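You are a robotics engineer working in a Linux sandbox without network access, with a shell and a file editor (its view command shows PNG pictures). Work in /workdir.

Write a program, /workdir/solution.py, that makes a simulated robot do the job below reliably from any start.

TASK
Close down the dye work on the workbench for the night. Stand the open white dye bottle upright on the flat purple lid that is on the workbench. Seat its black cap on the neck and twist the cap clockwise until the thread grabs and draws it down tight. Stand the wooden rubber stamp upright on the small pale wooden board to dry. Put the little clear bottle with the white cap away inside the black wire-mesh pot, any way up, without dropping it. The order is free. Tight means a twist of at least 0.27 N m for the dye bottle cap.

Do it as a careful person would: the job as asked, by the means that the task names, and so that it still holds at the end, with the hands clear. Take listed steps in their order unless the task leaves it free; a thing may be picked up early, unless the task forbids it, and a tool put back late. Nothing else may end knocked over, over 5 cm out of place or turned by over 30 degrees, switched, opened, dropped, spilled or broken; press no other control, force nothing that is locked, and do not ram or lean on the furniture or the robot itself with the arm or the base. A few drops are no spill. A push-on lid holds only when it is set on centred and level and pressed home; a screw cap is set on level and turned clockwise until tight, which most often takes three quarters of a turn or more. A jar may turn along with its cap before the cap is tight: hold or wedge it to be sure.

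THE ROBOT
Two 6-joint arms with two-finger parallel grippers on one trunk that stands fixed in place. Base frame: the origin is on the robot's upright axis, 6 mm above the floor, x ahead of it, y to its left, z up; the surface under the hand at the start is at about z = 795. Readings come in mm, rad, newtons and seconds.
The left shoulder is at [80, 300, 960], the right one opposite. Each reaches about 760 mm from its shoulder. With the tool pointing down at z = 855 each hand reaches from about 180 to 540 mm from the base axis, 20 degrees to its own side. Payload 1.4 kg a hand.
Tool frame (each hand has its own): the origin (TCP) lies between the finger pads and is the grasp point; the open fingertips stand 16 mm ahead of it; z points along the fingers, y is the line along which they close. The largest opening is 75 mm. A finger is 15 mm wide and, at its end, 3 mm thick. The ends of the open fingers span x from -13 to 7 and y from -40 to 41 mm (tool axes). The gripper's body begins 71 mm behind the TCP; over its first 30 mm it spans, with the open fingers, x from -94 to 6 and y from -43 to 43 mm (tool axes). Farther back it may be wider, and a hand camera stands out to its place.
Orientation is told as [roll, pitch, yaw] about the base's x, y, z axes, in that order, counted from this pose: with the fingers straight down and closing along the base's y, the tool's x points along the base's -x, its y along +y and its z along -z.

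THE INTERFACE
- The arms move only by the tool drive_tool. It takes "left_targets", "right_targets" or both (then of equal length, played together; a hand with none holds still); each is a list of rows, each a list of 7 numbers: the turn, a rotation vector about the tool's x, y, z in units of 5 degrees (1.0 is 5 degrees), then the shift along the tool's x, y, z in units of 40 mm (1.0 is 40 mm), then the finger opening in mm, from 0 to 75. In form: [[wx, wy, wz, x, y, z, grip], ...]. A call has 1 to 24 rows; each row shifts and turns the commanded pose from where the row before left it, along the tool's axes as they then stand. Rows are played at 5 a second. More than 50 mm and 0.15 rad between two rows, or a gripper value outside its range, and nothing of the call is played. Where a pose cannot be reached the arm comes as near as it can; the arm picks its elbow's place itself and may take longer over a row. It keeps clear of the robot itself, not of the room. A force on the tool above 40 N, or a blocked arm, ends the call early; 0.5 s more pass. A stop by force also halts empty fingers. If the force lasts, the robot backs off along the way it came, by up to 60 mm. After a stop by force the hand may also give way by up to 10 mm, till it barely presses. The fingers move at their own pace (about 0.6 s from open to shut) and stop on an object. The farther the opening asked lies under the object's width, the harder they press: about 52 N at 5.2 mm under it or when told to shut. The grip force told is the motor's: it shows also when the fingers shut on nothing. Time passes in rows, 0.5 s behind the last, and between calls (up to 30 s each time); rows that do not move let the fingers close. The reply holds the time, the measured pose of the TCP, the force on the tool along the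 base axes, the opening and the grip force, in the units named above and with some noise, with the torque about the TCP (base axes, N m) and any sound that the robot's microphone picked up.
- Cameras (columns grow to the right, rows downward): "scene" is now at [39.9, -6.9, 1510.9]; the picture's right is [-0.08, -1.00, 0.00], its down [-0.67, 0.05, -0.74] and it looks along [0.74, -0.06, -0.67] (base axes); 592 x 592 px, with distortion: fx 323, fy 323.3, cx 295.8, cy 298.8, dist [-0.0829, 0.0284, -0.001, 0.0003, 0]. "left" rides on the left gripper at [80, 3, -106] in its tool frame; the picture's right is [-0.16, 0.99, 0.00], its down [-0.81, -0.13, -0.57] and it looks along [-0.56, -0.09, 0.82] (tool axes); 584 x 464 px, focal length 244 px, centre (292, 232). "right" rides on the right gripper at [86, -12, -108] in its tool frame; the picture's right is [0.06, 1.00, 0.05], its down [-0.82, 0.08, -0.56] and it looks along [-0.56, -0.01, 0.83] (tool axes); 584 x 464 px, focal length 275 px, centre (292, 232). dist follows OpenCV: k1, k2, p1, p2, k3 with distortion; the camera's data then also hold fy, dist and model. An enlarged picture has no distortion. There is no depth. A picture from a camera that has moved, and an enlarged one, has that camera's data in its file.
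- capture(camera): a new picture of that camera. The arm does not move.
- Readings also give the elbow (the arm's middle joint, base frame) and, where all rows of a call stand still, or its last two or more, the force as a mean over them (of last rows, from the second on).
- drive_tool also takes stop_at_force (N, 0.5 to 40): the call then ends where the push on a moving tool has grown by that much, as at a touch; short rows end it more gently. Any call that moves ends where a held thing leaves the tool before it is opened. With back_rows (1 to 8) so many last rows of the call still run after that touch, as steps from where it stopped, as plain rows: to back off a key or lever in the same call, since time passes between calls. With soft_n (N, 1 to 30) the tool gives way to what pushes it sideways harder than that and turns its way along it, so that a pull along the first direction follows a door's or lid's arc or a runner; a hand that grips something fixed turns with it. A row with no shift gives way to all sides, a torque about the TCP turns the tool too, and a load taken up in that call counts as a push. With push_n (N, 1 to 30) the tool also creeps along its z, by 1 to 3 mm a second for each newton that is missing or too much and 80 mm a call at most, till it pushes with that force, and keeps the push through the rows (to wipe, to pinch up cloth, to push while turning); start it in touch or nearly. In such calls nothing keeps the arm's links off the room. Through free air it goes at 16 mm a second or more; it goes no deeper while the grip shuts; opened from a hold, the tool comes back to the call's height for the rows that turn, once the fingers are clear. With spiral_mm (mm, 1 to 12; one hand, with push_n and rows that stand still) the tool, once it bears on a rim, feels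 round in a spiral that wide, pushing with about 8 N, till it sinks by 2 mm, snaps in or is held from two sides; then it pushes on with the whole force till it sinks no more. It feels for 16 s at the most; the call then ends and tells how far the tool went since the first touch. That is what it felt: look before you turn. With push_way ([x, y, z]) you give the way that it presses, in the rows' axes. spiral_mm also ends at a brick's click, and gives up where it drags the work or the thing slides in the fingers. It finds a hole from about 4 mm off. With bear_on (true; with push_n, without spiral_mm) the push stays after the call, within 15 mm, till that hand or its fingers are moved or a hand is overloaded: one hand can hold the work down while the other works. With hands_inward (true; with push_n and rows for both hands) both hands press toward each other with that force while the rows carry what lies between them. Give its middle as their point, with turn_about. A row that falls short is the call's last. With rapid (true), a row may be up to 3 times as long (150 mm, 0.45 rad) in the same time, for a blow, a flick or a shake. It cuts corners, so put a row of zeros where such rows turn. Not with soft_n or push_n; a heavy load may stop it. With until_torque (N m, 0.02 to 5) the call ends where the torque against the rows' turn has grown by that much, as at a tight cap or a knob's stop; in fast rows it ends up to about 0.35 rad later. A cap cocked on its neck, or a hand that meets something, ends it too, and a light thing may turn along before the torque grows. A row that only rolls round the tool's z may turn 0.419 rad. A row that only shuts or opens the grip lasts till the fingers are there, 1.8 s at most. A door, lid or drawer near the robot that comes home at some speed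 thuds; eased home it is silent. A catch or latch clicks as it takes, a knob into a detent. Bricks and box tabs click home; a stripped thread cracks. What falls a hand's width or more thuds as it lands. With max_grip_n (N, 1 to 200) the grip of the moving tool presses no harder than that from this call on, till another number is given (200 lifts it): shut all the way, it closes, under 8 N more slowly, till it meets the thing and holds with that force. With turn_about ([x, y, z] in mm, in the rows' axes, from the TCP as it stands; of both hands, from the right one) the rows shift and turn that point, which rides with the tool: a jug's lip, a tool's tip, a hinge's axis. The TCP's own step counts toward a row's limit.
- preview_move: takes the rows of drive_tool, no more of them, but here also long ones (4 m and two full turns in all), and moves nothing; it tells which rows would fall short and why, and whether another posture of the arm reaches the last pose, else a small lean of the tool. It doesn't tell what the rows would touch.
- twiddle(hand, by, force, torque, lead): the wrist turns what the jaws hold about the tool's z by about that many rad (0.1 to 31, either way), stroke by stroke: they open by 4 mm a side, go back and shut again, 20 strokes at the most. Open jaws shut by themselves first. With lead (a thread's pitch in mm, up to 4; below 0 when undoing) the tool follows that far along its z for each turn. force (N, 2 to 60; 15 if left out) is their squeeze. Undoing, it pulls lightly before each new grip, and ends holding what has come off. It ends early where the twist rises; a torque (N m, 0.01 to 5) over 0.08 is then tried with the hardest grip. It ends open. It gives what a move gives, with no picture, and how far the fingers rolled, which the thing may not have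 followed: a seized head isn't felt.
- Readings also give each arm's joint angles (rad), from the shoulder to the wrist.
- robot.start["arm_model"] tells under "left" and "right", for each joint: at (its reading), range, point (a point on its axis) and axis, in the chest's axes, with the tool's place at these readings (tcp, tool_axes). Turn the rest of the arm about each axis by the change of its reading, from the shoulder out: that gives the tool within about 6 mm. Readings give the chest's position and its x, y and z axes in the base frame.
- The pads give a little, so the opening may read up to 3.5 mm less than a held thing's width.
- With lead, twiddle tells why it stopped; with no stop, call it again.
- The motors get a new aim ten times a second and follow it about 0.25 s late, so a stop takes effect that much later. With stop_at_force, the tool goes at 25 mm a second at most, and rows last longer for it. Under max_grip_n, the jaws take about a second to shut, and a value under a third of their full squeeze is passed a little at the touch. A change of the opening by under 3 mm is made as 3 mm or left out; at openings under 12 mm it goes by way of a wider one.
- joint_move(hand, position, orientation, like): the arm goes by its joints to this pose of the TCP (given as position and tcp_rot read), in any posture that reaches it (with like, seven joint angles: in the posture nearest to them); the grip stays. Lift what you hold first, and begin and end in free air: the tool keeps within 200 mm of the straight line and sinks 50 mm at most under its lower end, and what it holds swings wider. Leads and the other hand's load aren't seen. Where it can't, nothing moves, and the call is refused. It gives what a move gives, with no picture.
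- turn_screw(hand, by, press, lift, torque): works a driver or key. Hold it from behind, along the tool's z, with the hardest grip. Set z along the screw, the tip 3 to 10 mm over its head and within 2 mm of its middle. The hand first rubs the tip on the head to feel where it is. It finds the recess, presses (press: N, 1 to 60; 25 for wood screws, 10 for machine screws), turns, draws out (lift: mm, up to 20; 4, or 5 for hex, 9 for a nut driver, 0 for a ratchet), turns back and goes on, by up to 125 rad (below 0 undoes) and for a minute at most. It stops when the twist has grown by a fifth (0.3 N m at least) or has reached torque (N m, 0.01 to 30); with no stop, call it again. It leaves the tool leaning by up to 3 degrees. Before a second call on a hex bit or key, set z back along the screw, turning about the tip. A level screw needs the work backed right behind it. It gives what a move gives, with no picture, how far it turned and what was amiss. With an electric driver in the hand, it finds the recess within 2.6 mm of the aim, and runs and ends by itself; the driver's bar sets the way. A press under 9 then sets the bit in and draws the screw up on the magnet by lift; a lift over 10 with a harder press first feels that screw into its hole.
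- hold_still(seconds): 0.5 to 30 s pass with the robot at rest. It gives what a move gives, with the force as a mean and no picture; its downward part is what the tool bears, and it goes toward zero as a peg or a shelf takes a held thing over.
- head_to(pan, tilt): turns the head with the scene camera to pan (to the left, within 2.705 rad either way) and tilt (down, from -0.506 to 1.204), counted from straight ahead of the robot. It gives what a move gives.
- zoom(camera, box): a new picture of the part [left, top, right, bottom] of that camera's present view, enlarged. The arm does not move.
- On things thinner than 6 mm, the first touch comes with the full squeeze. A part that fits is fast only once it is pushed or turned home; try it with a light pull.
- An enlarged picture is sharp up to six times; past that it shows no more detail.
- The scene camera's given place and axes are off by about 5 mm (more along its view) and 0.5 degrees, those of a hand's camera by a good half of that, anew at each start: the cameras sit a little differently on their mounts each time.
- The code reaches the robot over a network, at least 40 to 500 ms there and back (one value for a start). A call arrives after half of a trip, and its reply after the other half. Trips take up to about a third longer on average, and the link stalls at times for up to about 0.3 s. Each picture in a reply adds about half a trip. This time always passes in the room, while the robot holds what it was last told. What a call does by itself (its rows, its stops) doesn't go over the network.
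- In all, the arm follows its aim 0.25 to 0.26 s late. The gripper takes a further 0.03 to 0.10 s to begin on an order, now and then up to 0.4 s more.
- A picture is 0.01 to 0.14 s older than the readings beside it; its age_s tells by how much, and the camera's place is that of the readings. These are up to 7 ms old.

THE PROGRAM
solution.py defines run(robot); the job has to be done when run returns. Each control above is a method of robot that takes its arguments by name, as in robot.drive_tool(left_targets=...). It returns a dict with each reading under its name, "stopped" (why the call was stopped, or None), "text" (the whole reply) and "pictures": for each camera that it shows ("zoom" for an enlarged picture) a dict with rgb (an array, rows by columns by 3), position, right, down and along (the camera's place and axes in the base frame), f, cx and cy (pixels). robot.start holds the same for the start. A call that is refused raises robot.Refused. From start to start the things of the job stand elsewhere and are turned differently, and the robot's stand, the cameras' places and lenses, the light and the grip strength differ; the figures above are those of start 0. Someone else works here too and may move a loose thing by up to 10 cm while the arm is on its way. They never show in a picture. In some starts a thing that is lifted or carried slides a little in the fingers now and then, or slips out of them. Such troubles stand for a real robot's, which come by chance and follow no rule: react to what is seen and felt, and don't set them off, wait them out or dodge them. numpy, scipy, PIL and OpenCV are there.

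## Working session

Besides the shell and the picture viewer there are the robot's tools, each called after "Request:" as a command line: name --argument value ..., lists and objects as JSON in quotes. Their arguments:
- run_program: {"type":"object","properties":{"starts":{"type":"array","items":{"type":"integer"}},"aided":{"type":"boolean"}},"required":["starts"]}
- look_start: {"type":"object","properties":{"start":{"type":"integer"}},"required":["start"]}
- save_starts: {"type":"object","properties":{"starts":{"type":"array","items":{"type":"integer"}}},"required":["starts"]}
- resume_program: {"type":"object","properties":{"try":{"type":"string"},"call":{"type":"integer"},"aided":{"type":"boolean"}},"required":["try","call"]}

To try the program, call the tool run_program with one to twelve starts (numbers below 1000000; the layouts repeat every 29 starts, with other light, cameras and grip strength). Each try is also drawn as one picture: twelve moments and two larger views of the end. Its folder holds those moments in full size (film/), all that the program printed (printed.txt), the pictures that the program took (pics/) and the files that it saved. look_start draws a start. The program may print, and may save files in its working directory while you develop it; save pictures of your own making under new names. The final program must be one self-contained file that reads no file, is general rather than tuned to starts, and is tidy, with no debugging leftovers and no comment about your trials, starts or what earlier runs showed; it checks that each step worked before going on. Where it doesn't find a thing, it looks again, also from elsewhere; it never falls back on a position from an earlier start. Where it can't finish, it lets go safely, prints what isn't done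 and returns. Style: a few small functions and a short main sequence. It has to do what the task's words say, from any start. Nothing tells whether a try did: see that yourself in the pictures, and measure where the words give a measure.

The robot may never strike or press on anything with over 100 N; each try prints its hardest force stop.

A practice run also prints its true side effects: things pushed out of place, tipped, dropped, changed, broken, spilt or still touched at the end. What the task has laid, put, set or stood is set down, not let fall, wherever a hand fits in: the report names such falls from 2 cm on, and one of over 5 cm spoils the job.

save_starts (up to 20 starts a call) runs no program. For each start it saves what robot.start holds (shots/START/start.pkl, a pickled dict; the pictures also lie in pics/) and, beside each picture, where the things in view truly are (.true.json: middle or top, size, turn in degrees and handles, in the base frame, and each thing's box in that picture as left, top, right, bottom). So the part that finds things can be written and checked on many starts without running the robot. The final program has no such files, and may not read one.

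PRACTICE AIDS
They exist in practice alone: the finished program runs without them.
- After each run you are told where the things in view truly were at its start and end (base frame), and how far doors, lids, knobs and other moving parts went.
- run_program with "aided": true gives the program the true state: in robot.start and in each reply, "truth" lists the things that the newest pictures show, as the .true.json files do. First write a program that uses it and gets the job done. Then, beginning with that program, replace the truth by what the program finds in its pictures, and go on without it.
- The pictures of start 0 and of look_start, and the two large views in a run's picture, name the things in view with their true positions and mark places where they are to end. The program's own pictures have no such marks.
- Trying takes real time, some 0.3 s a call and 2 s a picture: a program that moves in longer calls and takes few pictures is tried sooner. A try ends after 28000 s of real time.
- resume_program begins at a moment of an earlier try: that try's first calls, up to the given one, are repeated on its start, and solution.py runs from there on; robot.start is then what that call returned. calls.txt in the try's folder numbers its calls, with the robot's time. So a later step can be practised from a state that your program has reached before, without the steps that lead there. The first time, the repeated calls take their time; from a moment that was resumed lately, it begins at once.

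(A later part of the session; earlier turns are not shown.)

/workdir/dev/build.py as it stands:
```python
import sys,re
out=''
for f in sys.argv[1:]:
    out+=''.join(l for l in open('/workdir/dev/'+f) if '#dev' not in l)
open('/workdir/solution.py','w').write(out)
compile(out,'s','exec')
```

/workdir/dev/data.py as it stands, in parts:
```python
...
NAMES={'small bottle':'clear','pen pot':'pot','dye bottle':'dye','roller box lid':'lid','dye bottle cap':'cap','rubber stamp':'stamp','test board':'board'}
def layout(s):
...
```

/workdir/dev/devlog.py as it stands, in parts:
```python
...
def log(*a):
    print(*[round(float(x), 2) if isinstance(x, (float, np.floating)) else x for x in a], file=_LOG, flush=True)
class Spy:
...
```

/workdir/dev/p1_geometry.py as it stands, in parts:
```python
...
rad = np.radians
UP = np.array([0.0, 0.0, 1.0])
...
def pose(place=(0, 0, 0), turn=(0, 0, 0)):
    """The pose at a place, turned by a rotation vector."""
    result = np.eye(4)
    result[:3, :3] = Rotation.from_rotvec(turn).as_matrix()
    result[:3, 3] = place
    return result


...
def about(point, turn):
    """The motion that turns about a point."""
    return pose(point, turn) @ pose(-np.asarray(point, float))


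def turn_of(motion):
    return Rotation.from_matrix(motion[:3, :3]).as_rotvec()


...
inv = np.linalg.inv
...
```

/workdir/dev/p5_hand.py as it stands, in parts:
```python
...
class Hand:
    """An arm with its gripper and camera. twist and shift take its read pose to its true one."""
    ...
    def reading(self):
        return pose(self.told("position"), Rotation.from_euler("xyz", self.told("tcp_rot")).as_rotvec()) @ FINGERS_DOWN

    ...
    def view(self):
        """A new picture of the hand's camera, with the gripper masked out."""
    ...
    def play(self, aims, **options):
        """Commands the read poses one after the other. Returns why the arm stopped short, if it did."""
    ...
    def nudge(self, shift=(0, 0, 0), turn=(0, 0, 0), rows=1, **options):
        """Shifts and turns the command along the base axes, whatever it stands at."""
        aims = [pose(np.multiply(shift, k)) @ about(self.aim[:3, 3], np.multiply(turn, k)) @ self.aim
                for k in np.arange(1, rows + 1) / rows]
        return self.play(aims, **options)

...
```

```bash
cd /workdir && ls runs | tail -20; ls runs/009_start0 runs/009_start0/pics; tail -22 runs/009_start0/log.txt | cut -c1-260; cat dev/data.py dev/dbg.py dev/mont.py dev/t7.py
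```

```text
002_start13
005_start0
006_start0
006_start10
006_start14
006_start2
006_start3
006_start7
007_start14
007_start15
007_start19
007_start2
007_start22
007_start25
007_start29
007_start3
007_start7
007_start8
008_start3
009_start0
runs/009_start0:
calls.txt
film
film.png
log.txt
pics
printed.txt
solution.py

runs/009_start0/pics:
000_left.json
000_left.png
000_right.json
000_right.png
000_scene.json
000_scene.png
004_scene.json
004_scene.png
006_left.json
006_left.png
010_right.json
010_right.png
014_right.json
014_right.png
018_right.json
018_right.png
020_right.json
020_right.png
023_right.json
023_right.png
025_right.json
025_right.png
038_right.json
038_right.png
040_right.json
040_right.png
042_right.json
042_right.png
045_right.json
045_right.png
047_right.json
047_right.png
049_right.json
049_right.png
051_right.json
051_right.png
055_right.json
055_right.png
060_right.json
060_right.png
063_right.json
063_right.png
065_right.json
065_right.png
068_right.json
068_right.png
070_left.json
070_left.png
074_left.json
074_left.png
076_left.json
076_left.png
081_right.json
081_right.png
082_left.json
082_left.png
083_scene.json
083_scene.png
084_zoom.json
084_zoom.png
  #52 t62.2 r n2 [ 580.2 -195.1  815.8] [  3.9 -42.3   6.3] F [-0.5  0.8  2.3] T [-0.02, 0.07, -0.03] g 54.7 0.0  
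  #53 capture right
  #54 t64.7 r n4 [ 580.7 -194.6  815.4] [  4.3 -42.6   6.3] F [-4.2 -1.1  2. ] T [0.05, -0.07, 0.02] g 32.0 31.5 {'max_grip_n': 30} 
  #55 capture right cap[581, -193, 802] y19.0 t0
  #56 t66.2 r n4 [ 576.7 -195.2  837. ] [  4.2 -40.9   6.4] F [-0.8  0.4 -2.2] T [0.0, -0.06, -0.02] g 32.0 31.8  
  #57 capture right cap[577, -194, 823] y19.0 t2
  #58 t69.3 l n12 [523.3  16.5 927.9] [ -0.1 -70.  -61.8] F [-3.7  2.1  0.6] T [0.03, 0.05, 0.02] g 74.9 0.0  
  #59 capture left
look dye 0.7 [-29.2  -3.9  -3.5] [24.2  3.6  5. ]
  #60 t71.6 l n7 [532.4 -59.9 884.7] [  1.2 -70.  -63.2] F [-4.   2.7  2. ] T [0.02, 0.03, -0.06] g 74.9 0.0  
  #61 t72.6 l n2 [535.6 -61.6 884.7] [  1.6 -70.2 -63.6] F [-6.9  4.5  2.8] T [0.0, -0.06, 0.01] g 74.9 0.0  
  #62 capture left
  #63 t74.2 l n4 [535.  -62.2 885.2] [  1.2 -70.2 -63.3] F [-4.2  2.5  2.2] T [0.0, 0.07, 0.03] g 52.2 51.8 {'max_grip_n': 200} 
  #64 capture left dye[534, -57, 885] y-169.0 t0
  #65 t79.1 r n21 [ 534.3 -111.  1001.7] [  4.  -42.   54.1] F [-7.7 -1.6 -3.8] T [-0.03, -0.03, -0.08] g 32.0 31.1  
  #66 t80.9 r n6 [ 560.6  -65.7 1002.8] [  3.6 -42.3  55.1] F [-11.9  -4.2  -4.6] T [0.09, -0.1, 0.06] g 32.0 30.9  
  #67 t81.9 r n2 [559.4 -66.2 997.6] [  4.2 -41.8  54.7] F [4.8 0.5 2.6] T [0.02, 0.1, 0.07] g 32.0 31.2  
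  #68 capture right cap[562, -66, 982] y67.0 t2
  #69 capture left
  #70 capture scene
  #71 zoom scene
STATE [[[0.0004, 0.0046, -0.0056], [24.2, 3.6, 5.0], [536.7, -64.18, 882.57], [1.0258, 1.6969, -0.715]], [[0.0109, 0.0323, -0.0707], [-3.5, 4.0, -6.1], [560.12, -66.31, 994.82], [-1.1665, 2.1869, 0.5131]]] [558.8678827475322, -58.52357925212673, 823.5394082292
import json,glob,os,pickle,numpy as np
from PIL import Image
NAMES={'small bottle':'clear','pen pot':'pot','dye bottle':'dye','roller box lid':'lid','dye bottle cap':'cap','rubber stamp':'stamp','test board':'board'}
def layout(s):
    seen={}
    for d in glob.glob('/workdir/shots/*'):
        if int(os.path.basename(d))%29==s%29:
            for f in glob.glob(d+'/pics/*.true.json'):
                for t in json.load(open(f))['things']:
                    if t['name'] in NAMES: seen[NAMES[t['name']]]=(np.array([*t['centre'][:2],t['foot_top_z'][0]]),np.radians(t['yaw']))
    if s%29==22: seen['dye']=(np.array([249.,-663,807]),0)
    return seen
def pic(f):
    c=json.load(open(f.replace('.png','.json')))
    c={k:(np.array(v) if isinstance(v,list) else v) for k,v in c.items()}
    c['rgb']=np.array(Image.open(f).convert('RGB')); return c
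from p3_view import *
from data import *
from mont import mont
np.set_printoptions(precision=2,suppress=True,linewidth=200)
def draw(v,things,k=1,crop=None,flip=False):
    im=cv2.resize(v.rgb,None,fx=k,fy=k,interpolation=cv2.INTER_CUBIC)
    px=(v.pixels(v.outlines(things)[0])+.5)*k-.5
    for u,w in px:
        if abs(u)<5000 and abs(w)<5000: cv2.circle(im,(int(u*16),int(w*16)),16,(0,255,0),-1,cv2.LINE_AA,4)
    if crop:
        c=(px.min(0)+px.max(0))/2; h=np.ptp(px,axis=0).max()/2*crop
        im=cv2.getRectSubPix(im,(int(2*h),int(2*h)),tuple(c))
    return im[::-1,::-1] if flip else im
import lib0
def truepose(c,T,tcp):
    v=View(c); things={n:pose(P,y*UP) for n,(P,y) in T.items()}
    things={n:a for n,a in things.items() if (a[:3,3]-v.eye)@v.axes[2]>40 and np.all(np.abs(v.pixels(a[:3,3])-v.centre)<v.centre+40)}
    pts,ac=v.outlines(things)
    g=grid(np.arange(-8,8,.4),np.arange(-5,5,.4),np.arange(-4,4.1,1.)); Rs=Rotation.from_rotvec(rad(g)@v.axes).as_matrix()
    px=v.pixels(np.einsum('kij,nj->kni',Rs,pts[::3]-v.eye)+v.eye); st=v.edge_strength(px,ac[::3]); m=(st/(st+.03)).mean(1)
    best=None
    for k in np.argsort(-m)[[0,2,5,10,20]]:
        D=about(v.eye,rad(g[k])@v.axes)
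        for re in ((8,8,6,6,4,4,3,3),(3,2,2,1.5,1.5,1.2,1.2)):
            D=v.fit({n:D@a for n,a in things.items()},tcp,np.array([.05]*3+[8]*3),re)@D
        sc=v.match({n:D@a for n,a in things.items()},np.zeros((1,3)))[0]
        if best is None or sc>best[0]: best=sc,D
    return best[0],best[1],v,things
import sys
from PIL import Image, ImageDraw
def mont(files,out,cols,w,flip=True):
    ims=[]
    for f in files:
        im=Image.open(f).convert('RGB') if isinstance(f,str) else Image.fromarray(f)
        if flip and isinstance(f,str) and ('_left' in f or '_right' in f): im=im.rotate(180)
        im=im.resize((w,int(im.height*w/im.width)),Image.LANCZOS)
        if isinstance(f,str): ImageDraw.Draw(im).text((3,3),'/'.join(f.split('/')[-3:]).replace('pics/',''),fill=(255,255,0))
        ims.append(im)
    h=max(i.height for i in ims); rows=(len(ims)+cols-1)//cols
    W=Image.new('RGB',(w*cols,h*rows))
    for i,im in enumerate(ims): W.paste(im,((i%cols)*w,(i//cols)*h))
    W.save(out)
if __name__=='__main__': mont(sys.argv[4:],sys.argv[1],int(sys.argv[2]),int(sys.argv[3]))
from dbg import *
from p4_survey import *
import time
for d in sorted(glob.glob('../runs/007_*')):
    T=layout(int(d.split('start')[1])); t=time.time()
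    v=top_view([View(pic(f)) for f in sorted(glob.glob(d+'/pics/*zoom.png'))[:3]],795)
    M=colours(v)
    wood=cv2.morphologyEx(M['wood'].astype(np.uint8),cv2.MORPH_OPEN,np.ones((15,15)))
    c=max(cv2.findContours(wood,cv2.RETR_EXTERNAL,cv2.CHAIN_APPROX_SIMPLE)[0],key=cv2.contourArea)
    hull=cv2.fillConvexPoly(np.zeros_like(wood),cv2.convexHull(c),1)
    places=v.on_level(np.argwhere(hull[::2,::2])[:,::-1]*2.,795)
    places=places[np.minimum(norm(places[:,:2]-[60,300],axis=1),norm(places[:,:2]-[60,-300],axis=1))<830]
    out=''
    for n in KINDS:
        sc,at=search(v,M,n,places)
        if at is None: out+=f' {n} none'; continue
        sc2,_=search(v,M,n,places[norm(places[:,:2]-at[:2,3],axis=1)>45])
        e=norm((at[:3,3]-T[n][0])[:2]) if n in T else -1
        out+=f' {n} {sc:.2f}/{sc2:.2f} e{e:.0f} z{at[2,3]-T["lid"][0][2]:.0f} |'
    print(d[-2:],out,round(time.time()-t,1))
```

```bash
cd /workdir/dev && python3 -c "
from data import *
import numpy as np
for s in range(29):
    L=layout(s)
    print(s, ' '.join(f'{n}({L[n][0,3]:.0f},{L[n][1,3]:.0f})' if isinstance(L[n],np.ndarray) else f'{n}({L[n][\"centre\"][0]:.0f},{L[n][\"centre\"][1]:.0f})' for n in ('clear','stamp','board','lid','cap','dye','pot') if n in L))
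"
```

```text
Traceback (most recent call last):
  File "<string>", line 6, in <module>
    print(s, ' '.join(f'{n}({L[n][0,3]:.0f},{L[n][1,3]:.0f})' if isinstance(L[n],np.ndarray) else f'{n}({L[n]["centre"][0]:.0f},{L[n]["centre"][1]:.0f})' for n in ('clear','stamp','board','lid','cap','dye','pot') if n in L))
             ~~~~~~~~^^^^^^^^^^^^^^^^^^^^^^^^^^^^^^^^^^^^^^^^^^^^^^^^^^^^^^^^^^^^^^^^^^^^^^^^^^^^^^^^^^^^^^^^^^^^^^^^^^^^^^^^^^^^^^^^^^^^^^^^^^^^^^^^^^^^^^^^^^^^^^^^^^^^^^^^^^^^^^^^^^^^^^^^^^^^^^^^^^^^^^^^^^^^^^^^^^^^^^^^^^
  File "<string>", line 6, in <genexpr>
    print(s, ' '.join(f'{n}({L[n][0,3]:.0f},{L[n][1,3]:.0f})' if isinstance(L[n],np.ndarray) else f'{n}({L[n]["centre"][0]:.0f},{L[n]["centre"][1]:.0f})' for n in ('clear','stamp','board','lid','cap','dye','pot') if n in L))
                                                                                                         ~~~~^^^^^^^^^^
TypeError: tuple indices must be integers or slices, not str
```

```bash
cd /workdir/dev && python3 -c "
from data import *
import numpy as np
for s in range(29):
    L=layout(s)
    def f(n):
        p=L[n][0]; return f'{n}({p[0]:.0f},{p[1]:.0f} L{np.hypot(p[0]-60,p[1]-300):.0f} R{np.hypot(p[0]-60,p[1]+300):.0f})'
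    print(s, ' '.join(f(n) for n in ('clear','stamp','board','lid','cap','dye','pot') if n in L))
"; cd ..; python3 dev/mont.py /tmp/m.png 2 560 runs/009_start0/pics/081_right.png runs/009_start0/pics/082_left.png runs/009_start0/pics/083_scene.png runs/009_start0/pics/084_zoom.png
```

```text
0 clear(729,253 L671 R868) stamp(566,117 L538 R656) board(693,32 L687 R715) lid(549,-62 L608 R544) cap(581,-191 L716 R532) dye(655,-167 L756 R610) pot(593,-400 L880 R542)
1 clear(552,332 L493 R801) stamp(561,234 L505 R732) board(685,313 L625 R875) lid(665,-1 L676 R675) cap(697,-119 L762 R662) dye(627,-190 L749 R578) pot(591,-300 L801 R531)
2 clear(673,337 L614 R884) stamp(594,217 L540 R743) board(648,97 L622 R709) lid(671,-52 L705 R659) cap(659,-170 L761 R613) dye(592,-220 L744 R538) pot(530,-359 L809 R474)
3 clear(707,345 L649 R914) stamp(613,290 L553 R809) board(683,90 L657 R735) lid(685,-34 L709 R679) cap(668,-177 L773 R620) dye(713,-289 L879 R653) pot(579,-345 L828 R521)
4 clear(675,434 L629 R958) stamp(550,334 L491 R801) board(701,210 L647 R819) lid(669,43 L661 R699) cap(665,-121 L737 R631) dye(723,-169 L812 R676) pot(585,-288 L788 R525)
5 clear(617,277 L557 R802) stamp(556,191 L508 R698) board(635,65 L621 R681) lid(668,-90 L722 R643) cap(589,-210 L735 R537) dye(695,-210 L814 R641) pot(654,-355 L884 R597)
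6 clear(692,28 L688 R712) stamp(621,199 L570 R751) board(575,92 L555 R647) lid(568,-112 L654 R542) cap(634,-257 L800 R576) dye(579,-301 L794 R519) pot(636,-482 L971 R604)
7 clear(711,316 L651 R896) stamp(606,228 L551 R760) board(713,182 L664 R812) lid(605,91 L584 R671) cap(631,-93 L693 R607) dye(736,-88 L779 R708) pot(658,-300 L847 R598)
8 clear(730,344 L671 R929) stamp(671,249 L613 R821) board(705,154 L661 R789) lid(634,22 L638 R658) cap(627,-113 L701 R597) dye(743,-120 L802 R706) pot(724,-246 L860 R666)
9 clear(675,311 L615 R867) stamp(542,248 L485 R730) board(684,196 L633 R797) lid(659,30 L657 R684) cap(673,-147 L759 R632) dye(718,-259 L863 R659) pot(540,-257 L735 R482)
10 clear(729,222 L674 R849) stamp(582,177 L536 R707) board(715,20 L712 R729) lid(662,-113 L730 R630) cap(580,-224 L738 R526) dye(642,-400 L910 R591) pot(541,-408 L856 R493)
11 clear(658,191 L608 R774) stamp(549,206 L498 R704) board(636,-21 L659 R640) lid(568,-139 L671 R533) cap(664,-245 L814 R606) dye(673,-378 L914 R618) pot(499,-435 L856 R459)
12 clear(643,322 L583 R853) stamp(523,297 L463 R755) board(657,167 L612 R758) lid(670,46 L661 R701) cap(568,-53 L619 R565) dye(616,-150 L715 R576) pot(651,-260 L814 R592)
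13 clear(690,-204 L807 R637) stamp(599,-167 L713 R555) board(664,-318 L864 R604) lid(511,-364 L803 R456) dye(472,-560 L954 R487) pot(244,-738 L1054 R475)
14 clear(626,-239 L782 R569) stamp(739,-163 L822 R693) board(670,-329 L876 R611) lid(490,-451 L865 R456) dye(470,-597 L986 R506) pot(341,-718 L1056 R504)
15 clear(651,419 L603 R931) stamp(676,323 L616 R876) board(700,229 L644 R830) lid(586,111 L559 R668) cap(692,-36 L716 R685) dye(612,-171 L726 R567) pot(716,-208 L830 R662)
16 clear(738,210 L684 R848) stamp(562,71 L552 R624) board(655,50 L645 R690) lid(652,-144 L740 R612) cap(575,-236 L743 R519) dye(673,-314 L868 R613) pot(553,-314 L787 R493)
17 clear(707,283 L647 R871) stamp(572,236 L516 R741) board(674,173 L627 R775) lid(600,-11 L623 R612) cap(609,-199 L742 R558) dye(718,-200 L826 R666) pot(599,-291 L800 R539)
18 clear(682,279 L622 R850) stamp(540,278 L481 R751) board(583,172 L538 R704) lid(618,16 L626 R641) cap(550,-109 L638 R526) dye(657,-203 L781 R605) pot(633,-323 L846 R573)
19 clear(689,-306 L873 R629) stamp(604,-352 L849 R546) board(556,-504 L945 R536) lid(410,-567 L935 R440) cap(265,-644 L966 R400) dye(247,-723 L1040 R462) pot(101,-702 L1003 R404)
20 clear(702,241 L645 R840) stamp(568,157 L528 R683) board(671,119 L637 R741) lid(571,-17 L601 R584) cap(575,-131 L672 R542) dye(653,-162 L752 R609) pot(586,-481 L942 R556)
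21 clear(644,262 L585 R810) stamp(511,204 L461 R676) board(661,65 L645 R703) lid(550,-47 L600 R551) cap(534,-192 L683 R486) dye(654,-205 L780 R602) pot(545,-397 L849 R495)
22 clear(549,-290 L766 R489) stamp(385,-352 L729 R329) board(484,-392 L812 R434) lid(363,-529 L883 R380) dye(249,-663 L981 R409) pot(82,-777 L1077 R478)
23 clear(695,198 L643 R807) stamp(570,138 L535 R672) board(624,-11 L644 R634) lid(536,-169 L668 R494) cap(659,-251 L814 R601) dye(636,-347 L866 R578) pot(517,-410 L844 R470)
24 clear(706,211 L652 R824) stamp(642,139 L604 R729) board(727,30 L720 R744) lid(582,-73 L642 R569) cap(586,-189 L718 R538) dye(710,-181 L809 R661) pot(653,-382 L904 R599)
25 clear(650,118 L617 R723) stamp(647,216 L593 R782) board(641,47 L634 R677) lid(572,-128 L667 R540) cap(626,-268 L802 R567) dye(559,-360 L827 R503) pot(577,-500 L953 R554)
26 clear(720,172 L672 R811) stamp(561,184 L514 R697) board(633,95 L609 R696) lid(608,-46 L648 R604) cap(552,-175 L684 R508) dye(656,-237 L802 R599) pot(652,-426 L937 R605)
27 clear(759,240 L702 R883) stamp(561,161 L520 R681) board(693,38 L685 R718) lid(691,-96 L745 R663) cap(626,-212 L763 R573) dye(730,-344 L929 R671) pot(554,-366 L829 R498)
28 clear(597,259 L539 R775) stamp(510,177 L467 R656) board(676,47 L666 R707) lid(639,-123 L717 R605) cap(646,-223 L785 R591) dye(581,-267 L770 R522) pot(659,-450 L960 R617)
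```

View /tmp/m.png

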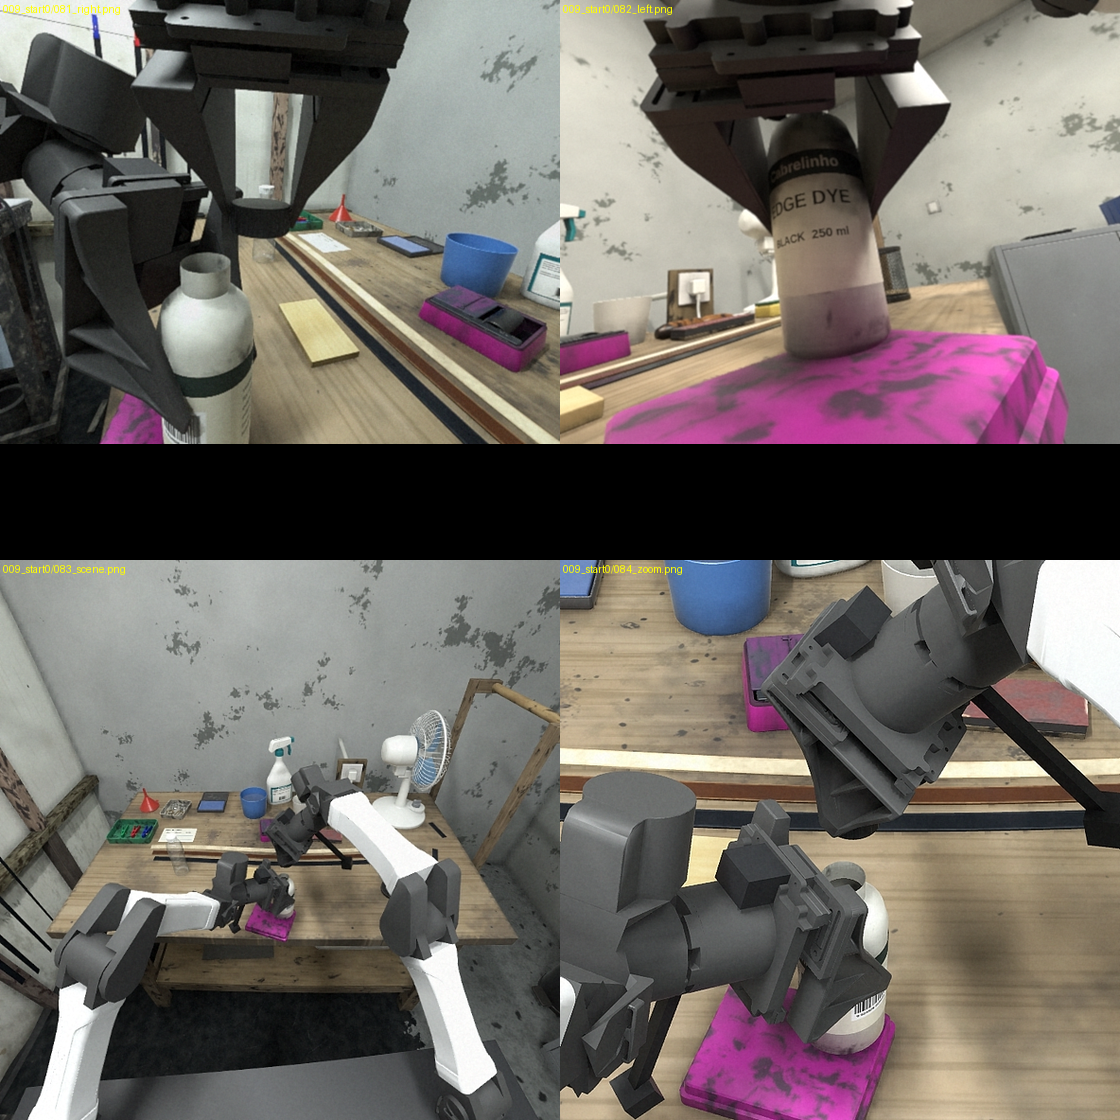

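```bash
cd /workdir/dev && tail -8 ../runs/009_start0/calls.txt | cut -c1-150; ls ../shots | head -50 | tr '\n' ' '; cat > exp2.py <<'EOF'

import pickle
def run(robot):
    start=pickle.load(open('/workdir/shots/0/start.pkl','rb'))
    robot=Spy(robot); robot.start=start; L,R=Hand(robot,'left'),Hand(robot,'right')
    S=[[[0.0004, 0.0046, -0.0056], [0, 3.6, 0], [536.7, -64.18, 882.57], [1.0258, 1.6969, -0.715]], [[0.0109, 0.0323, -0.0707], [-3.5, 4.0, -6.1], [560.12, -66.31, 994.82], [-1.1665, 2.1869, 0.5131]]]
    rep=robot.hold_still(seconds=.5)
    for h,s in zip((L,R),S): h.twist=pose(turn=s[0]); h.shift=np.array(s[1],float); h.aim=pose(s[2],s[3]); h.reply=rep; h.read=h.reading()
    def tr():
        R.view(); c,d=robot.truth['cap'],robot.truth['dye']
        log('   cap',c['centre'],c['yaw'],c['tilt'],c['foot_top_z'],'dye',d['centre'],d['yaw'],d['tilt'],d['foot_top_z'],'lead',R.aim[:3,3]-R.read[:3,3],np.degrees(turn_of(R.aim@inv(R.read))),'LT',R.reply['left_torque'])
        return np.array(c['centre'],float),np.array(d['centre'],float)
    c,d=tr(); log(robot.truth['cap'],robot.truth['dye'])
    for i in range(3):
        R.nudge((d-c)*[1,1,0],rows=3); c,d=tr()
    for i in range(9):
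        R.nudge((d-c)*[.5,.5,0]+[0,0,-5],rows=2); c,d=tr()
    for i in range(4):
        a=R.aim
        R.play([about(c-R.shift,rad(-5*k)*UP)@a for k in (1,2,3)]); c2,d=tr()
EOF
python3 build.py p1_geometry.py p2_shapes.py p3_view.py p4_survey.py p5_hand.py devlog.py exp2.py
```

```text
64 74.3 s capture
65 79.1 s drive_tool
66 80.9 s drive_tool
67 81.9 s drive_tool
68 81.9 s capture
69 82.0 s capture
70 82.2 s capture
71 82.3 s zoom
0 1 10 1000 1001 1002 1003 1004 1005 1006 1007 1008 1009 11 12 13 14 15 16 17 18 19 2 20 21 22 23 24 25 26 27 28 29 3 30 4 42 43 44 48 5 51 58 6 7 73 8 80 9 
```

Request:
resume_program --try "009_start0" --call 68 --aided true

```text
start 0: the program crashed; ended at 85 s after 5 calls; force stops 0; side effects: bench box lid was pushed out of place; dye bottle is still touched; picture: runs/010_start0/film.png
truly, at the start (base frame, mm): small bottle middle [729.0, 253.0, 869.0], turned -104.0 degrees; pen pot middle [593.0, -400.0, 843.0], turned -153.0 degrees; dye bottle middle [655.0, -167.0, 865.0], turned 178.0 degrees; roller box lid middle [549.0, -62.0, 804.0], turned 80.0 degrees; rubber stamp middle [566.0, 117.0, 833.0], turned -135.0 degrees; test board middle [693.0, 32.0, 799.0], turned -10.0 degrees; dye bottle cap middle [581.0, -191.0, 802.0], turned 19.0 degrees; bottle cap middle [729.0, 253.0, 940.0], turned -104.0 degrees; 19 mm leather strap middle [745.0, -77.0, 796.0], its own corners [[716.0, -205.0, 796.0], [718.0, -516.0, 796.0], [809.0, 359.0, 796.0], [742.0, 41.0, 796.0]], 100% lying open
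truly, at the end (base frame, mm): small bottle middle [729.0, 253.0, 869.0], turned -104.0 degrees; pen pot middle [593.0, -400.0, 843.0], turned -153.0 degrees; dye bottle middle [534.0, -57.0, 885.0], turned -169.0 degrees; roller box lid middle [518.0, -21.0, 804.0], turned 67.0 degrees; rubber stamp middle [566.0, 117.0, 833.0], turned -135.0 degrees; test board middle [693.0, 32.0, 799.0], turned -10.0 degrees; 19 mm leather strap middle [745.0, -77.0, 796.0], its own corners [[716.0, -205.0, 796.0], [718.0, -516.0, 796.0], [809.0, 359.0, 796.0], [742.0, 41.0, 796.0]], 100% lying open; dye bottle cap middle [760.0, -140.0, 804.0], turned 79.0 degrees; 19 mm leather strap middle [777.0, -65.0, 796.0], its own corners [[745.0, -219.0, 796.0], [749.0, -505.0, 796.0], [840.0, 371.0, 796.0], [821.0, 372.0, 796.0]], 100% lying open; 19 mm leather strap middle [808.0, -54.0, 796.0], its own corners [[773.0, -233.0, 796.0], [780.0, -493.0, 796.0], [870.0, 383.0, 796.0], [851.0, 384.0, 796.0]], 100% lying open; bottle cap middle [729.0, 253.0, 940.0], turned -104.0 degrees; roller box middle [900.0, -64.0, 810.0], turned -88.0 degrees; dye roller middle [902.0, -87.0, 816.0], turned to -0.0 degrees (shut 0.0, open 360.0); sanding block middle [853.0, -239.0, 803.0], turned 78.0 degrees; roller box flap middle [907.0, -40.0, 825.0], turned to -0.0 degrees (shut 0.0, open 115.0); wooden edge slicker middle [920.0, -256.0, 807.0], turned 86.0 degrees
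truly, parts that move: dye roller turns from 0 (shut) to 360 (open) degrees: -0 at the start, -0 to -0 on the way, -0 at the end; roller box flap turns from 0 (shut) to 115 (open) degrees: -0 at the start, -0 to -0 on the way, -0 at the end
Traceback (most recent call last):
  File "solution.py", line 473, in run
    R.nudge((d-c)*[1,1,0],rows=3); c,d=tr()
    ~~~~~~~^^^^^^^^^^^^^^^^^^^^^^
  File "solution.py", line 414, in nudge
    return self.play(aims, **options)
           ~~~~~~~~~^^^^^^^^^^^^^^^^^
  File "solution.py", line 394, in play
    self.reply = self.robot.drive_tool(**{f"{self.side}_targets": rows}, **options)
                 ~~~~~~~~~~~~~~~~~~~~~^^^^^^^^^^^^^^^^^^^^^^^^^^^^^^^^^^^^^^^^^^^^^
  File "solution.py", line 443, in call
    r = getattr(s._r, name)(**k); s.n += 1
Refused: row 1 steps farther than a row can; nothing moved
```

```bash
cd /workdir && cut -c1-420 runs/010_start0/log.txt; ls runs/010_start0/pics; python3 dev/mont.py /tmp/m.png 3 420 $(ls runs/010_start0/pics/*right.png | tail -3)
```

```text
  #2 capture right clear[729, 253, 869] y-104.0 t0 pot[593, -400, 843] y-153.0 t0 dye[534, -57, 885] y-169.0 t0 lid[518, -21, 804] y67.0 t0 stamp[566, 117, 833] y-135.0 t0 board[693, 32, 799] y-10.0 t0 cap[562, -66, 982] y67.0 t2
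   cap [562.0, -66.0, 982.0] 67.0 2 [974.0, 991.0] dye [534.0, -57.0, 885.0] -169.0 0 [814.0, 956.0] lead [ 0.7 -0.4 -2.8] [ 0.   0.  -0.1] LT [-0.03, -0.03, 0.0]
{'name': 'dye bottle cap', 'centre': [562.0, -66.0, 982.0], 'size': [33.0, 32.0, 15.0], 'yaw': 67.0, 'tilt': 2, 'foot_top_z': [974.0, 991.0]} {'name': 'dye bottle', 'centre': [534.0, -57.0, 885.0], 'size': [56.0, 56.0, 142.0], 'yaw': -169.0, 'tilt': 0, 'foot_top_z': [814.0, 956.0]}
  #3 t84.3 r n3 [546.2 -67.5 990.6] [  1.  -42.1  55.1] F [13.6  2.3  4.1] T [-0.03, 0.09, 0.01] g 74.5 0.2  ['heard: thud']
  #4 capture right cap[760, -140, 804] y79.0 t0
   cap [760.0, -140.0, 804.0] 79.0 0 [797.0, 812.0] dye [534.0, -57.0, 885.0] -169.0 0 [814.0, 956.0] lead [-14.   10.    4.4] [1.1 2.1 1.6] LT [-0.13, -0.18, 0.11]
082_right.json
082_right.png
084_right.json
084_right.png
087_right.json
087_right.png
```

View /tmp/m.png

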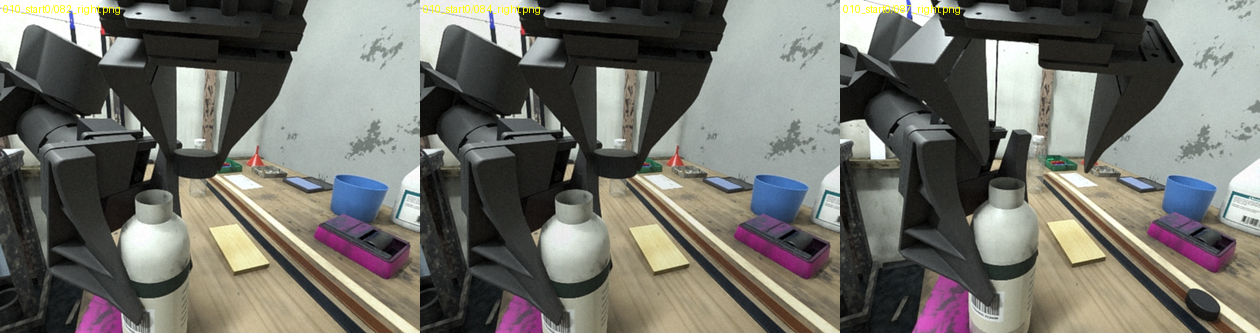

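```bash
cd /workdir/dev && sed -i 's/h.reply=rep; h.read=h.reading()/h.reply=rep; h.read=h.reading(); h.grip=0/' exp2.py && python3 build.py p1_geometry.py p2_shapes.py p3_view.py p4_survey.py p5_hand.py devlog.py exp2.py
```

```text
(no output)
```

Request:
resume_program --try "009_start0" --call 68 --aided true

```text
start 0: the program ran to its end; ended at 102 s after 34 calls; force stops 0; side effects: bench box lid was pushed out of place; dye bottle is still touched; dye bottle/cap is still touched; picture: runs/011_start0/film.png
truly, at the start (base frame, mm): small bottle middle [729.0, 253.0, 869.0], turned -104.0 degrees; pen pot middle [593.0, -400.0, 843.0], turned -153.0 degrees; dye bottle middle [655.0, -167.0, 865.0], turned 178.0 degrees; roller box lid middle [549.0, -62.0, 804.0], turned 80.0 degrees; rubber stamp middle [566.0, 117.0, 833.0], turned -135.0 degrees; test board middle [693.0, 32.0, 799.0], turned -10.0 degrees; dye bottle cap middle [581.0, -191.0, 802.0], turned 19.0 degrees; bottle cap middle [729.0, 253.0, 940.0], turned -104.0 degrees; 19 mm leather strap middle [745.0, -77.0, 796.0], its own corners [[716.0, -205.0, 796.0], [718.0, -516.0, 796.0], [809.0, 359.0, 796.0], [742.0, 41.0, 796.0]], 100% lying open
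truly, at the end (base frame, mm): small bottle middle [729.0, 253.0, 869.0], turned -104.0 degrees; pen pot middle [593.0, -400.0, 843.0], turned -153.0 degrees; dye bottle middle [537.0, -49.0, 888.0], turned -170.0 degrees; roller box lid middle [518.0, -18.0, 804.0], turned 66.0 degrees; rubber stamp middle [566.0, 117.0, 833.0], turned -135.0 degrees; test board middle [693.0, 32.0, 799.0], turned -10.0 degrees; dye bottle cap middle [542.0, -58.0, 957.0], turned 6.0 degrees; 19 mm leather strap middle [745.0, -77.0, 796.0], its own corners [[716.0, -205.0, 796.0], [718.0, -516.0, 796.0], [809.0, 359.0, 796.0], [742.0, 41.0, 796.0]], 100% lying open; 19 mm leather strap middle [777.0, -65.0, 796.0], its own corners [[745.0, -219.0, 796.0], [749.0, -504.0, 796.0], [840.0, 371.0, 796.0], [821.0, 372.0, 796.0]], 100% lying open; 19 mm leather strap middle [808.0, -54.0, 796.0], its own corners [[773.0, -233.0, 796.0], [780.0, -493.0, 796.0], [870.0, 383.0, 796.0], [851.0, 384.0, 796.0]], 100% lying open; bottle cap middle [729.0, 253.0, 940.0], turned -104.0 degrees; roller box middle [900.0, -64.0, 810.0], turned -88.0 degrees; dye roller middle [902.0, -87.0, 816.0], turned to -0.0 degrees (shut 0.0, open 360.0); roller box flap middle [907.0, -40.0, 825.0], turned to -0.0 degrees (shut 0.0, open 115.0); sanding block middle [853.0, -239.0, 803.0], turned 78.0 degrees; wooden edge slicker middle [920.0, -256.0, 807.0], turned 86.0 degrees
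truly, parts that move: dye roller turns from 0 (shut) to 360 (open) degrees: -0 at the start, -0 to -0 on the way, -0 at the end; roller box flap turns from 0 (shut) to 115 (open) degrees: -0 at the start, -0 to -0 on the way, -0 at the end
```

```bash
cd /workdir && grep -v capture runs/011_start0/log.txt | cut -c1-200
```

```text
   cap [562.0, -66.0, 982.0] 67.0 2 [974.0, 991.0] dye [534.0, -57.0, 885.0] -169.0 0 [814.0, 956.0] lead [ 0.6 -0.2 -2.7] [ 0.   0.  -0.1] LT [-0.07, -0.01, 0.01]
{'name': 'dye bottle cap', 'centre': [562.0, -66.0, 982.0], 'size': [33.0, 32.0, 15.0], 'yaw': 67.0, 'tilt': 2, 'foot_top_z': [974.0, 991.0]} {'name': 'dye bottle', 'centre': [534.0, -57.0, 885.0], 's
  #3 t84.3 r n3 [531.  -57.6 990.3] [  4.8 -41.1  54.3] F [8.3 2.2 3.3] T [0.0, 0.05, 0.07] g 32.0 30.8  
   cap [534.0, -57.0, 975.0] 67.0 2 [967.0, 984.0] dye [534.0, -57.0, 885.0] -169.0 0 [814.0, 956.0] lead [ 1.1 -0.1  4.8] [ 0.3 -0.7 -0.2] LT [0.03, 0.04, -0.01]
  #5 t85.6 r n3 [531.  -57.6 990.2] [  4.8 -41.1  54.3] F [7.  1.9 1.8] T [0.02, 0.04, 0.06] g 32.0 31.1  
   cap [534.0, -57.0, 975.0] 67.0 2 [967.0, 984.0] dye [534.0, -57.0, 885.0] -169.0 0 [814.0, 956.0] lead [ 1.1 -0.1  4.9] [ 0.3 -0.7 -0.2] LT [-0.04, 0.01, -0.01]
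  #7 t86.9 r n3 [531.  -57.6 990.2] [  4.8 -41.1  54.3] F [7.  1.8 2.5] T [0.02, 0.02, 0.04] g 32.0 31.3  
   cap [534.0, -57.0, 975.0] 67.0 2 [967.0, 984.0] dye [534.0, -57.0, 885.0] -169.0 0 [814.0, 956.0] lead [ 1.1 -0.1  4.9] [ 0.3 -0.7 -0.2] LT [0.0, -0.02, -0.03]
  #9 t88.0 r n2 [531.3 -57.4 984.7] [  4.9 -41.1  54.3] F [8.1 1.4 1.7] T [0.02, 0.02, 0.08] g 32.0 30.6  
   cap [534.0, -57.0, 970.0] 67.0 2 [961.0, 978.0] dye [534.0, -57.0, 885.0] -169.0 0 [814.0, 956.0] lead [ 0.8 -0.4  5. ] [ 0.3 -0.8 -0.2] LT [0.04, 0.02, -0.01]
  #11 t89.1 r n2 [531.  -56.8 979.6] [  4.9 -41.   54.2] F [4.1 1.4 1.5] T [0.01, 0.07, 0.06] g 32.0 31.3  
   cap [534.0, -57.0, 965.0] 67.0 2 [956.0, 973.0] dye [534.0, -57.0, 885.0] -169.0 0 [814.0, 956.0] lead [ 0.9 -0.8  5.2] [ 0.3 -0.9 -0.1] LT [-0.02, 0.05, -0.08]
  #13 t90.2 r n2 [532.2 -56.6 976.6] [  4.7 -41.2  54.4] F [6.4 0.6 1.9] T [0.02, 0.04, 0.09] g 32.0 31.4  
   cap [535.0, -56.0, 962.0] 67.0 2 [953.0, 970.0] dye [534.0, -57.0, 885.0] -169.0 0 [814.0, 956.0] lead [-0.1 -1.1  3.2] [ 0.2 -0.6 -0.1] LT [-0.05, -0.03, -0.03]
  #15 t91.2 r n2 [533.  -56.9 974.3] [  4.2 -41.6  54.6] F [3.8 0.9 1.8] T [0.03, 0.03, 0.01] g 32.0 30.4  
   cap [536.0, -57.0, 959.0] 67.0 2 [951.0, 968.0] dye [534.0, -57.0, 885.0] -169.0 0 [814.0, 956.0] lead [-1.6 -1.1  0.9] [ 0.1 -0.1 -0. ] LT [0.02, 0.05, -0.02]
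  #17 t92.3 r n2 [533.2 -57.4 971.9] [  3.9 -41.9  54.7] F [7.5 1.  4. ] T [-0.01, 0.04, 0.0] g 32.0 31.5  
   cap [536.0, -57.0, 957.0] 67.0 1 [949.0, 965.0] dye [534.0, -57.0, 885.0] -169.0 0 [814.0, 956.0] lead [-2.7 -0.9 -2. ] [0.  0.3 0. ] LT [-0.18, 0.01, 0.0]
  #19 t93.4 r n2 [533.1 -57.4 971.4] [  3.7 -42.4  54.6] F [7.5 0.7 4.7] T [0.09, 0.19, 0.04] g 32.0 31.7  
   cap [536.0, -57.0, 957.0] 66.0 1 [949.0, 965.0] dye [534.0, -57.0, 885.0] -169.0 0 [814.0, 956.0] lead [-3.3 -1.  -6.7] [-0.3  0.7  0.2] LT [-0.33, -0.1, 0.03]
  #21 t94.5 r n2 [532.6 -57.2 969.5] [  3.9 -42.9  54.2] F [7.2 0.3 4.6] T [0.1, 0.31, 0.05] g 32.0 30.5  
   cap [536.0, -57.0, 955.0] 66.0 1 [948.0, 963.0] dye [535.0, -56.0, 886.0] -167.0 1 [814.0, 957.0] lead [-3.9 -1.2 -9.8] [-0.8  0.8  0.5] LT [-0.47, -0.39, -0.01]
  #23 t95.6 r n2 [532.1 -57.4 969.2] [  3.7 -43.3  54.2] F [ 6.1 -0.1  6.8] T [-0.01, 0.44, 0.05] g 32.0 31.0  
   cap [535.0, -57.0, 955.0] 66.0 1 [948.0, 963.0] dye [535.0, -56.0, 886.0] -167.0 1 [814.0, 957.0] lead [ -3.8  -0.4 -14.5] [-1.1  1.2  0.6] LT [-0.37, -0.33, 0.04]
  #25 t96.7 r n2 [531.7 -57.4 969.2] [  3.6 -43.6  54.2] F [ 6.7 -0.4  7.9] T [-0.07, 0.45, 0.07] g 32.0 31.0  
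   cap [535.0, -57.0, 955.0] 65.0 1 [948.0, 963.0] dye [535.0, -56.0, 886.0] -167.0 1 [814.0, 957.0] lead [ -3.6   0.3 -19.2] [-1.2  1.4  0.8] LT [-0.49, -0.4, -0.14]
  #27 t98.0 r n3 [532.5 -57.6 969.7] [  6.7 -44.3  39.1] F [ 5.2 -4.2  5.3] T [0.77, 0.67, 0.84] g 32.0 31.1  
   cap [536.0, -58.0, 956.0] 53.0 3 [947.0, 965.0] dye [534.0, -54.0, 887.0] -168.0 3 [814.0, 959.0] lead [ -3.1   3.2 -20. ] [-3.   0.8 -1.3] LT [-1.29, -0.49, -0.58]
  #29 t99.3 r n3 [534.  -55.1 970.3] [  9.9 -43.8  24.2] F [ 5.7 -8.2  6.4] T [1.77, 0.81, 1.7] g 32.0 30.8  
   cap [537.0, -57.0, 956.0] 40.0 5 [947.0, 966.0] dye [534.0, -51.0, 887.0] -171.0 6 [813.0, 961.0] lead [ -2.3   2.7 -20.4] [-4.6  0.1 -3.6] LT [-2.53, -0.66, -1.37]
  #31 t100.5 r n3 [535.6 -55.3 969.1] [  9.9 -42.4   8.2] F [ -3.5 -12.3   1.9] T [1.75, 0.6, 1.41] g 32.0 31.4  
   cap [538.0, -58.0, 956.0] 24.0 4 [947.0, 965.0] dye [535.0, -52.0, 887.0] -170.0 5 [813.0, 961.0] lead [ -1.8   4.4 -19.5] [-4.3 -0.  -2.5] LT [-2.3, -0.78, -1.18]
  #33 t101.8 r n3 [540.1 -55.1 969.3] [ 12.1 -40.4 -10. ] F [ -7.3 -15.1   0.3] T [2.23, 0.59, 1.28] g 32.0 31.5  
   cap [542.0, -58.0, 957.0] 6.0 8 [946.0, 967.0] dye [537.0, -49.0, 888.0] -170.0 8 [813.0, 964.0] lead [ -3.6   5.  -19.5] [-6.  -0.6 -0.5] LT [-2.94, -0.64, -1.21]
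```

```bash
cd /workdir/dev && python3 -c "
import json,glob,collections
from data import NAMES
S=collections.defaultdict(collections.Counter)
for f in glob.glob('/workdir/shots/*/pics/*.true.json'):
    for t in json.load(open(f))['things']:
        if t['name'] in NAMES: S[NAMES[t['name']]][tuple(t['size'])]+=1
for n in S: print(n,dict(S[n]))
import pickle,numpy as np
s=pickle.load(open('/workdir/shots/0/start.pkl','rb'))
m=s['arm_model']['right']
for k in m: print(k,np.round(m[k],3).tolist())
"; cd ..; python3 dev/mont.py /tmp/m.png 2 560 shots/13/pics/000_scene.png shots/14/pics/000_scene.png shots/19/pics/000_scene.png shots/22/pics/000_scene.png
```

```text
clear {(47.0, 45.0, 149.0): 147}
pot {(80.0, 80.0, 98.0): 147}
dye {(56.0, 56.0, 142.0): 129}
lid {(118.0, 98.0, 20.0): 147}
stamp {(62.0, 32.0, 78.0): 147}
board {(60.0, 110.0, 9.0): 147}
cap {(33.0, 32.0, 15.0): 120}
at [0.004, 0.467, 0.0, 1.63, 1.042, 1.579, -0.005]
range [[-2.583, 3.019], [-1.536, 2.059], [0.0, 0.0], [0.035, 3.054], [-1.536, 1.536], [0.035, 3.107], [-2.059, 2.059]]
point [[60.0, -300.0, -40.9], [80.0, -299.9, 0.0], [80.0, -299.9, 0.0], [198.8, -299.4, 235.8], [440.7, -298.4, 164.6], [480.4, -298.2, 90.7], [441.0, -298.7, 55.3]]
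axis [[0.0, 0.0, 1.0], [-0.004, 1.0, 0.0], [0.0, 0.0, 0.0], [-0.004, 1.0, 0.0], [-0.004, 1.0, 0.0], [-1.0, -0.004, -0.002], [0.002, -0.008, -1.0]]Traceback (most recent call last):
  File "<string>", line 12, in <module>
    for k in m: print(k,np.round(m[k],3).tolist())
                        ~~~~~~~~^^^^^^^^
    return _wrapfunc(a, 'round', decimals=decimals, out=out)
    return _wrapit(obj, method, *args, **kwds)
    result = getattr(arr, method)(*args, **kwds)
numpy._core._exceptions._UFuncOutputCastingError: Cannot cast ufunc 'multiply' output from dtype('float64') to dtype('bool') with casting rule 'same_kind'
```

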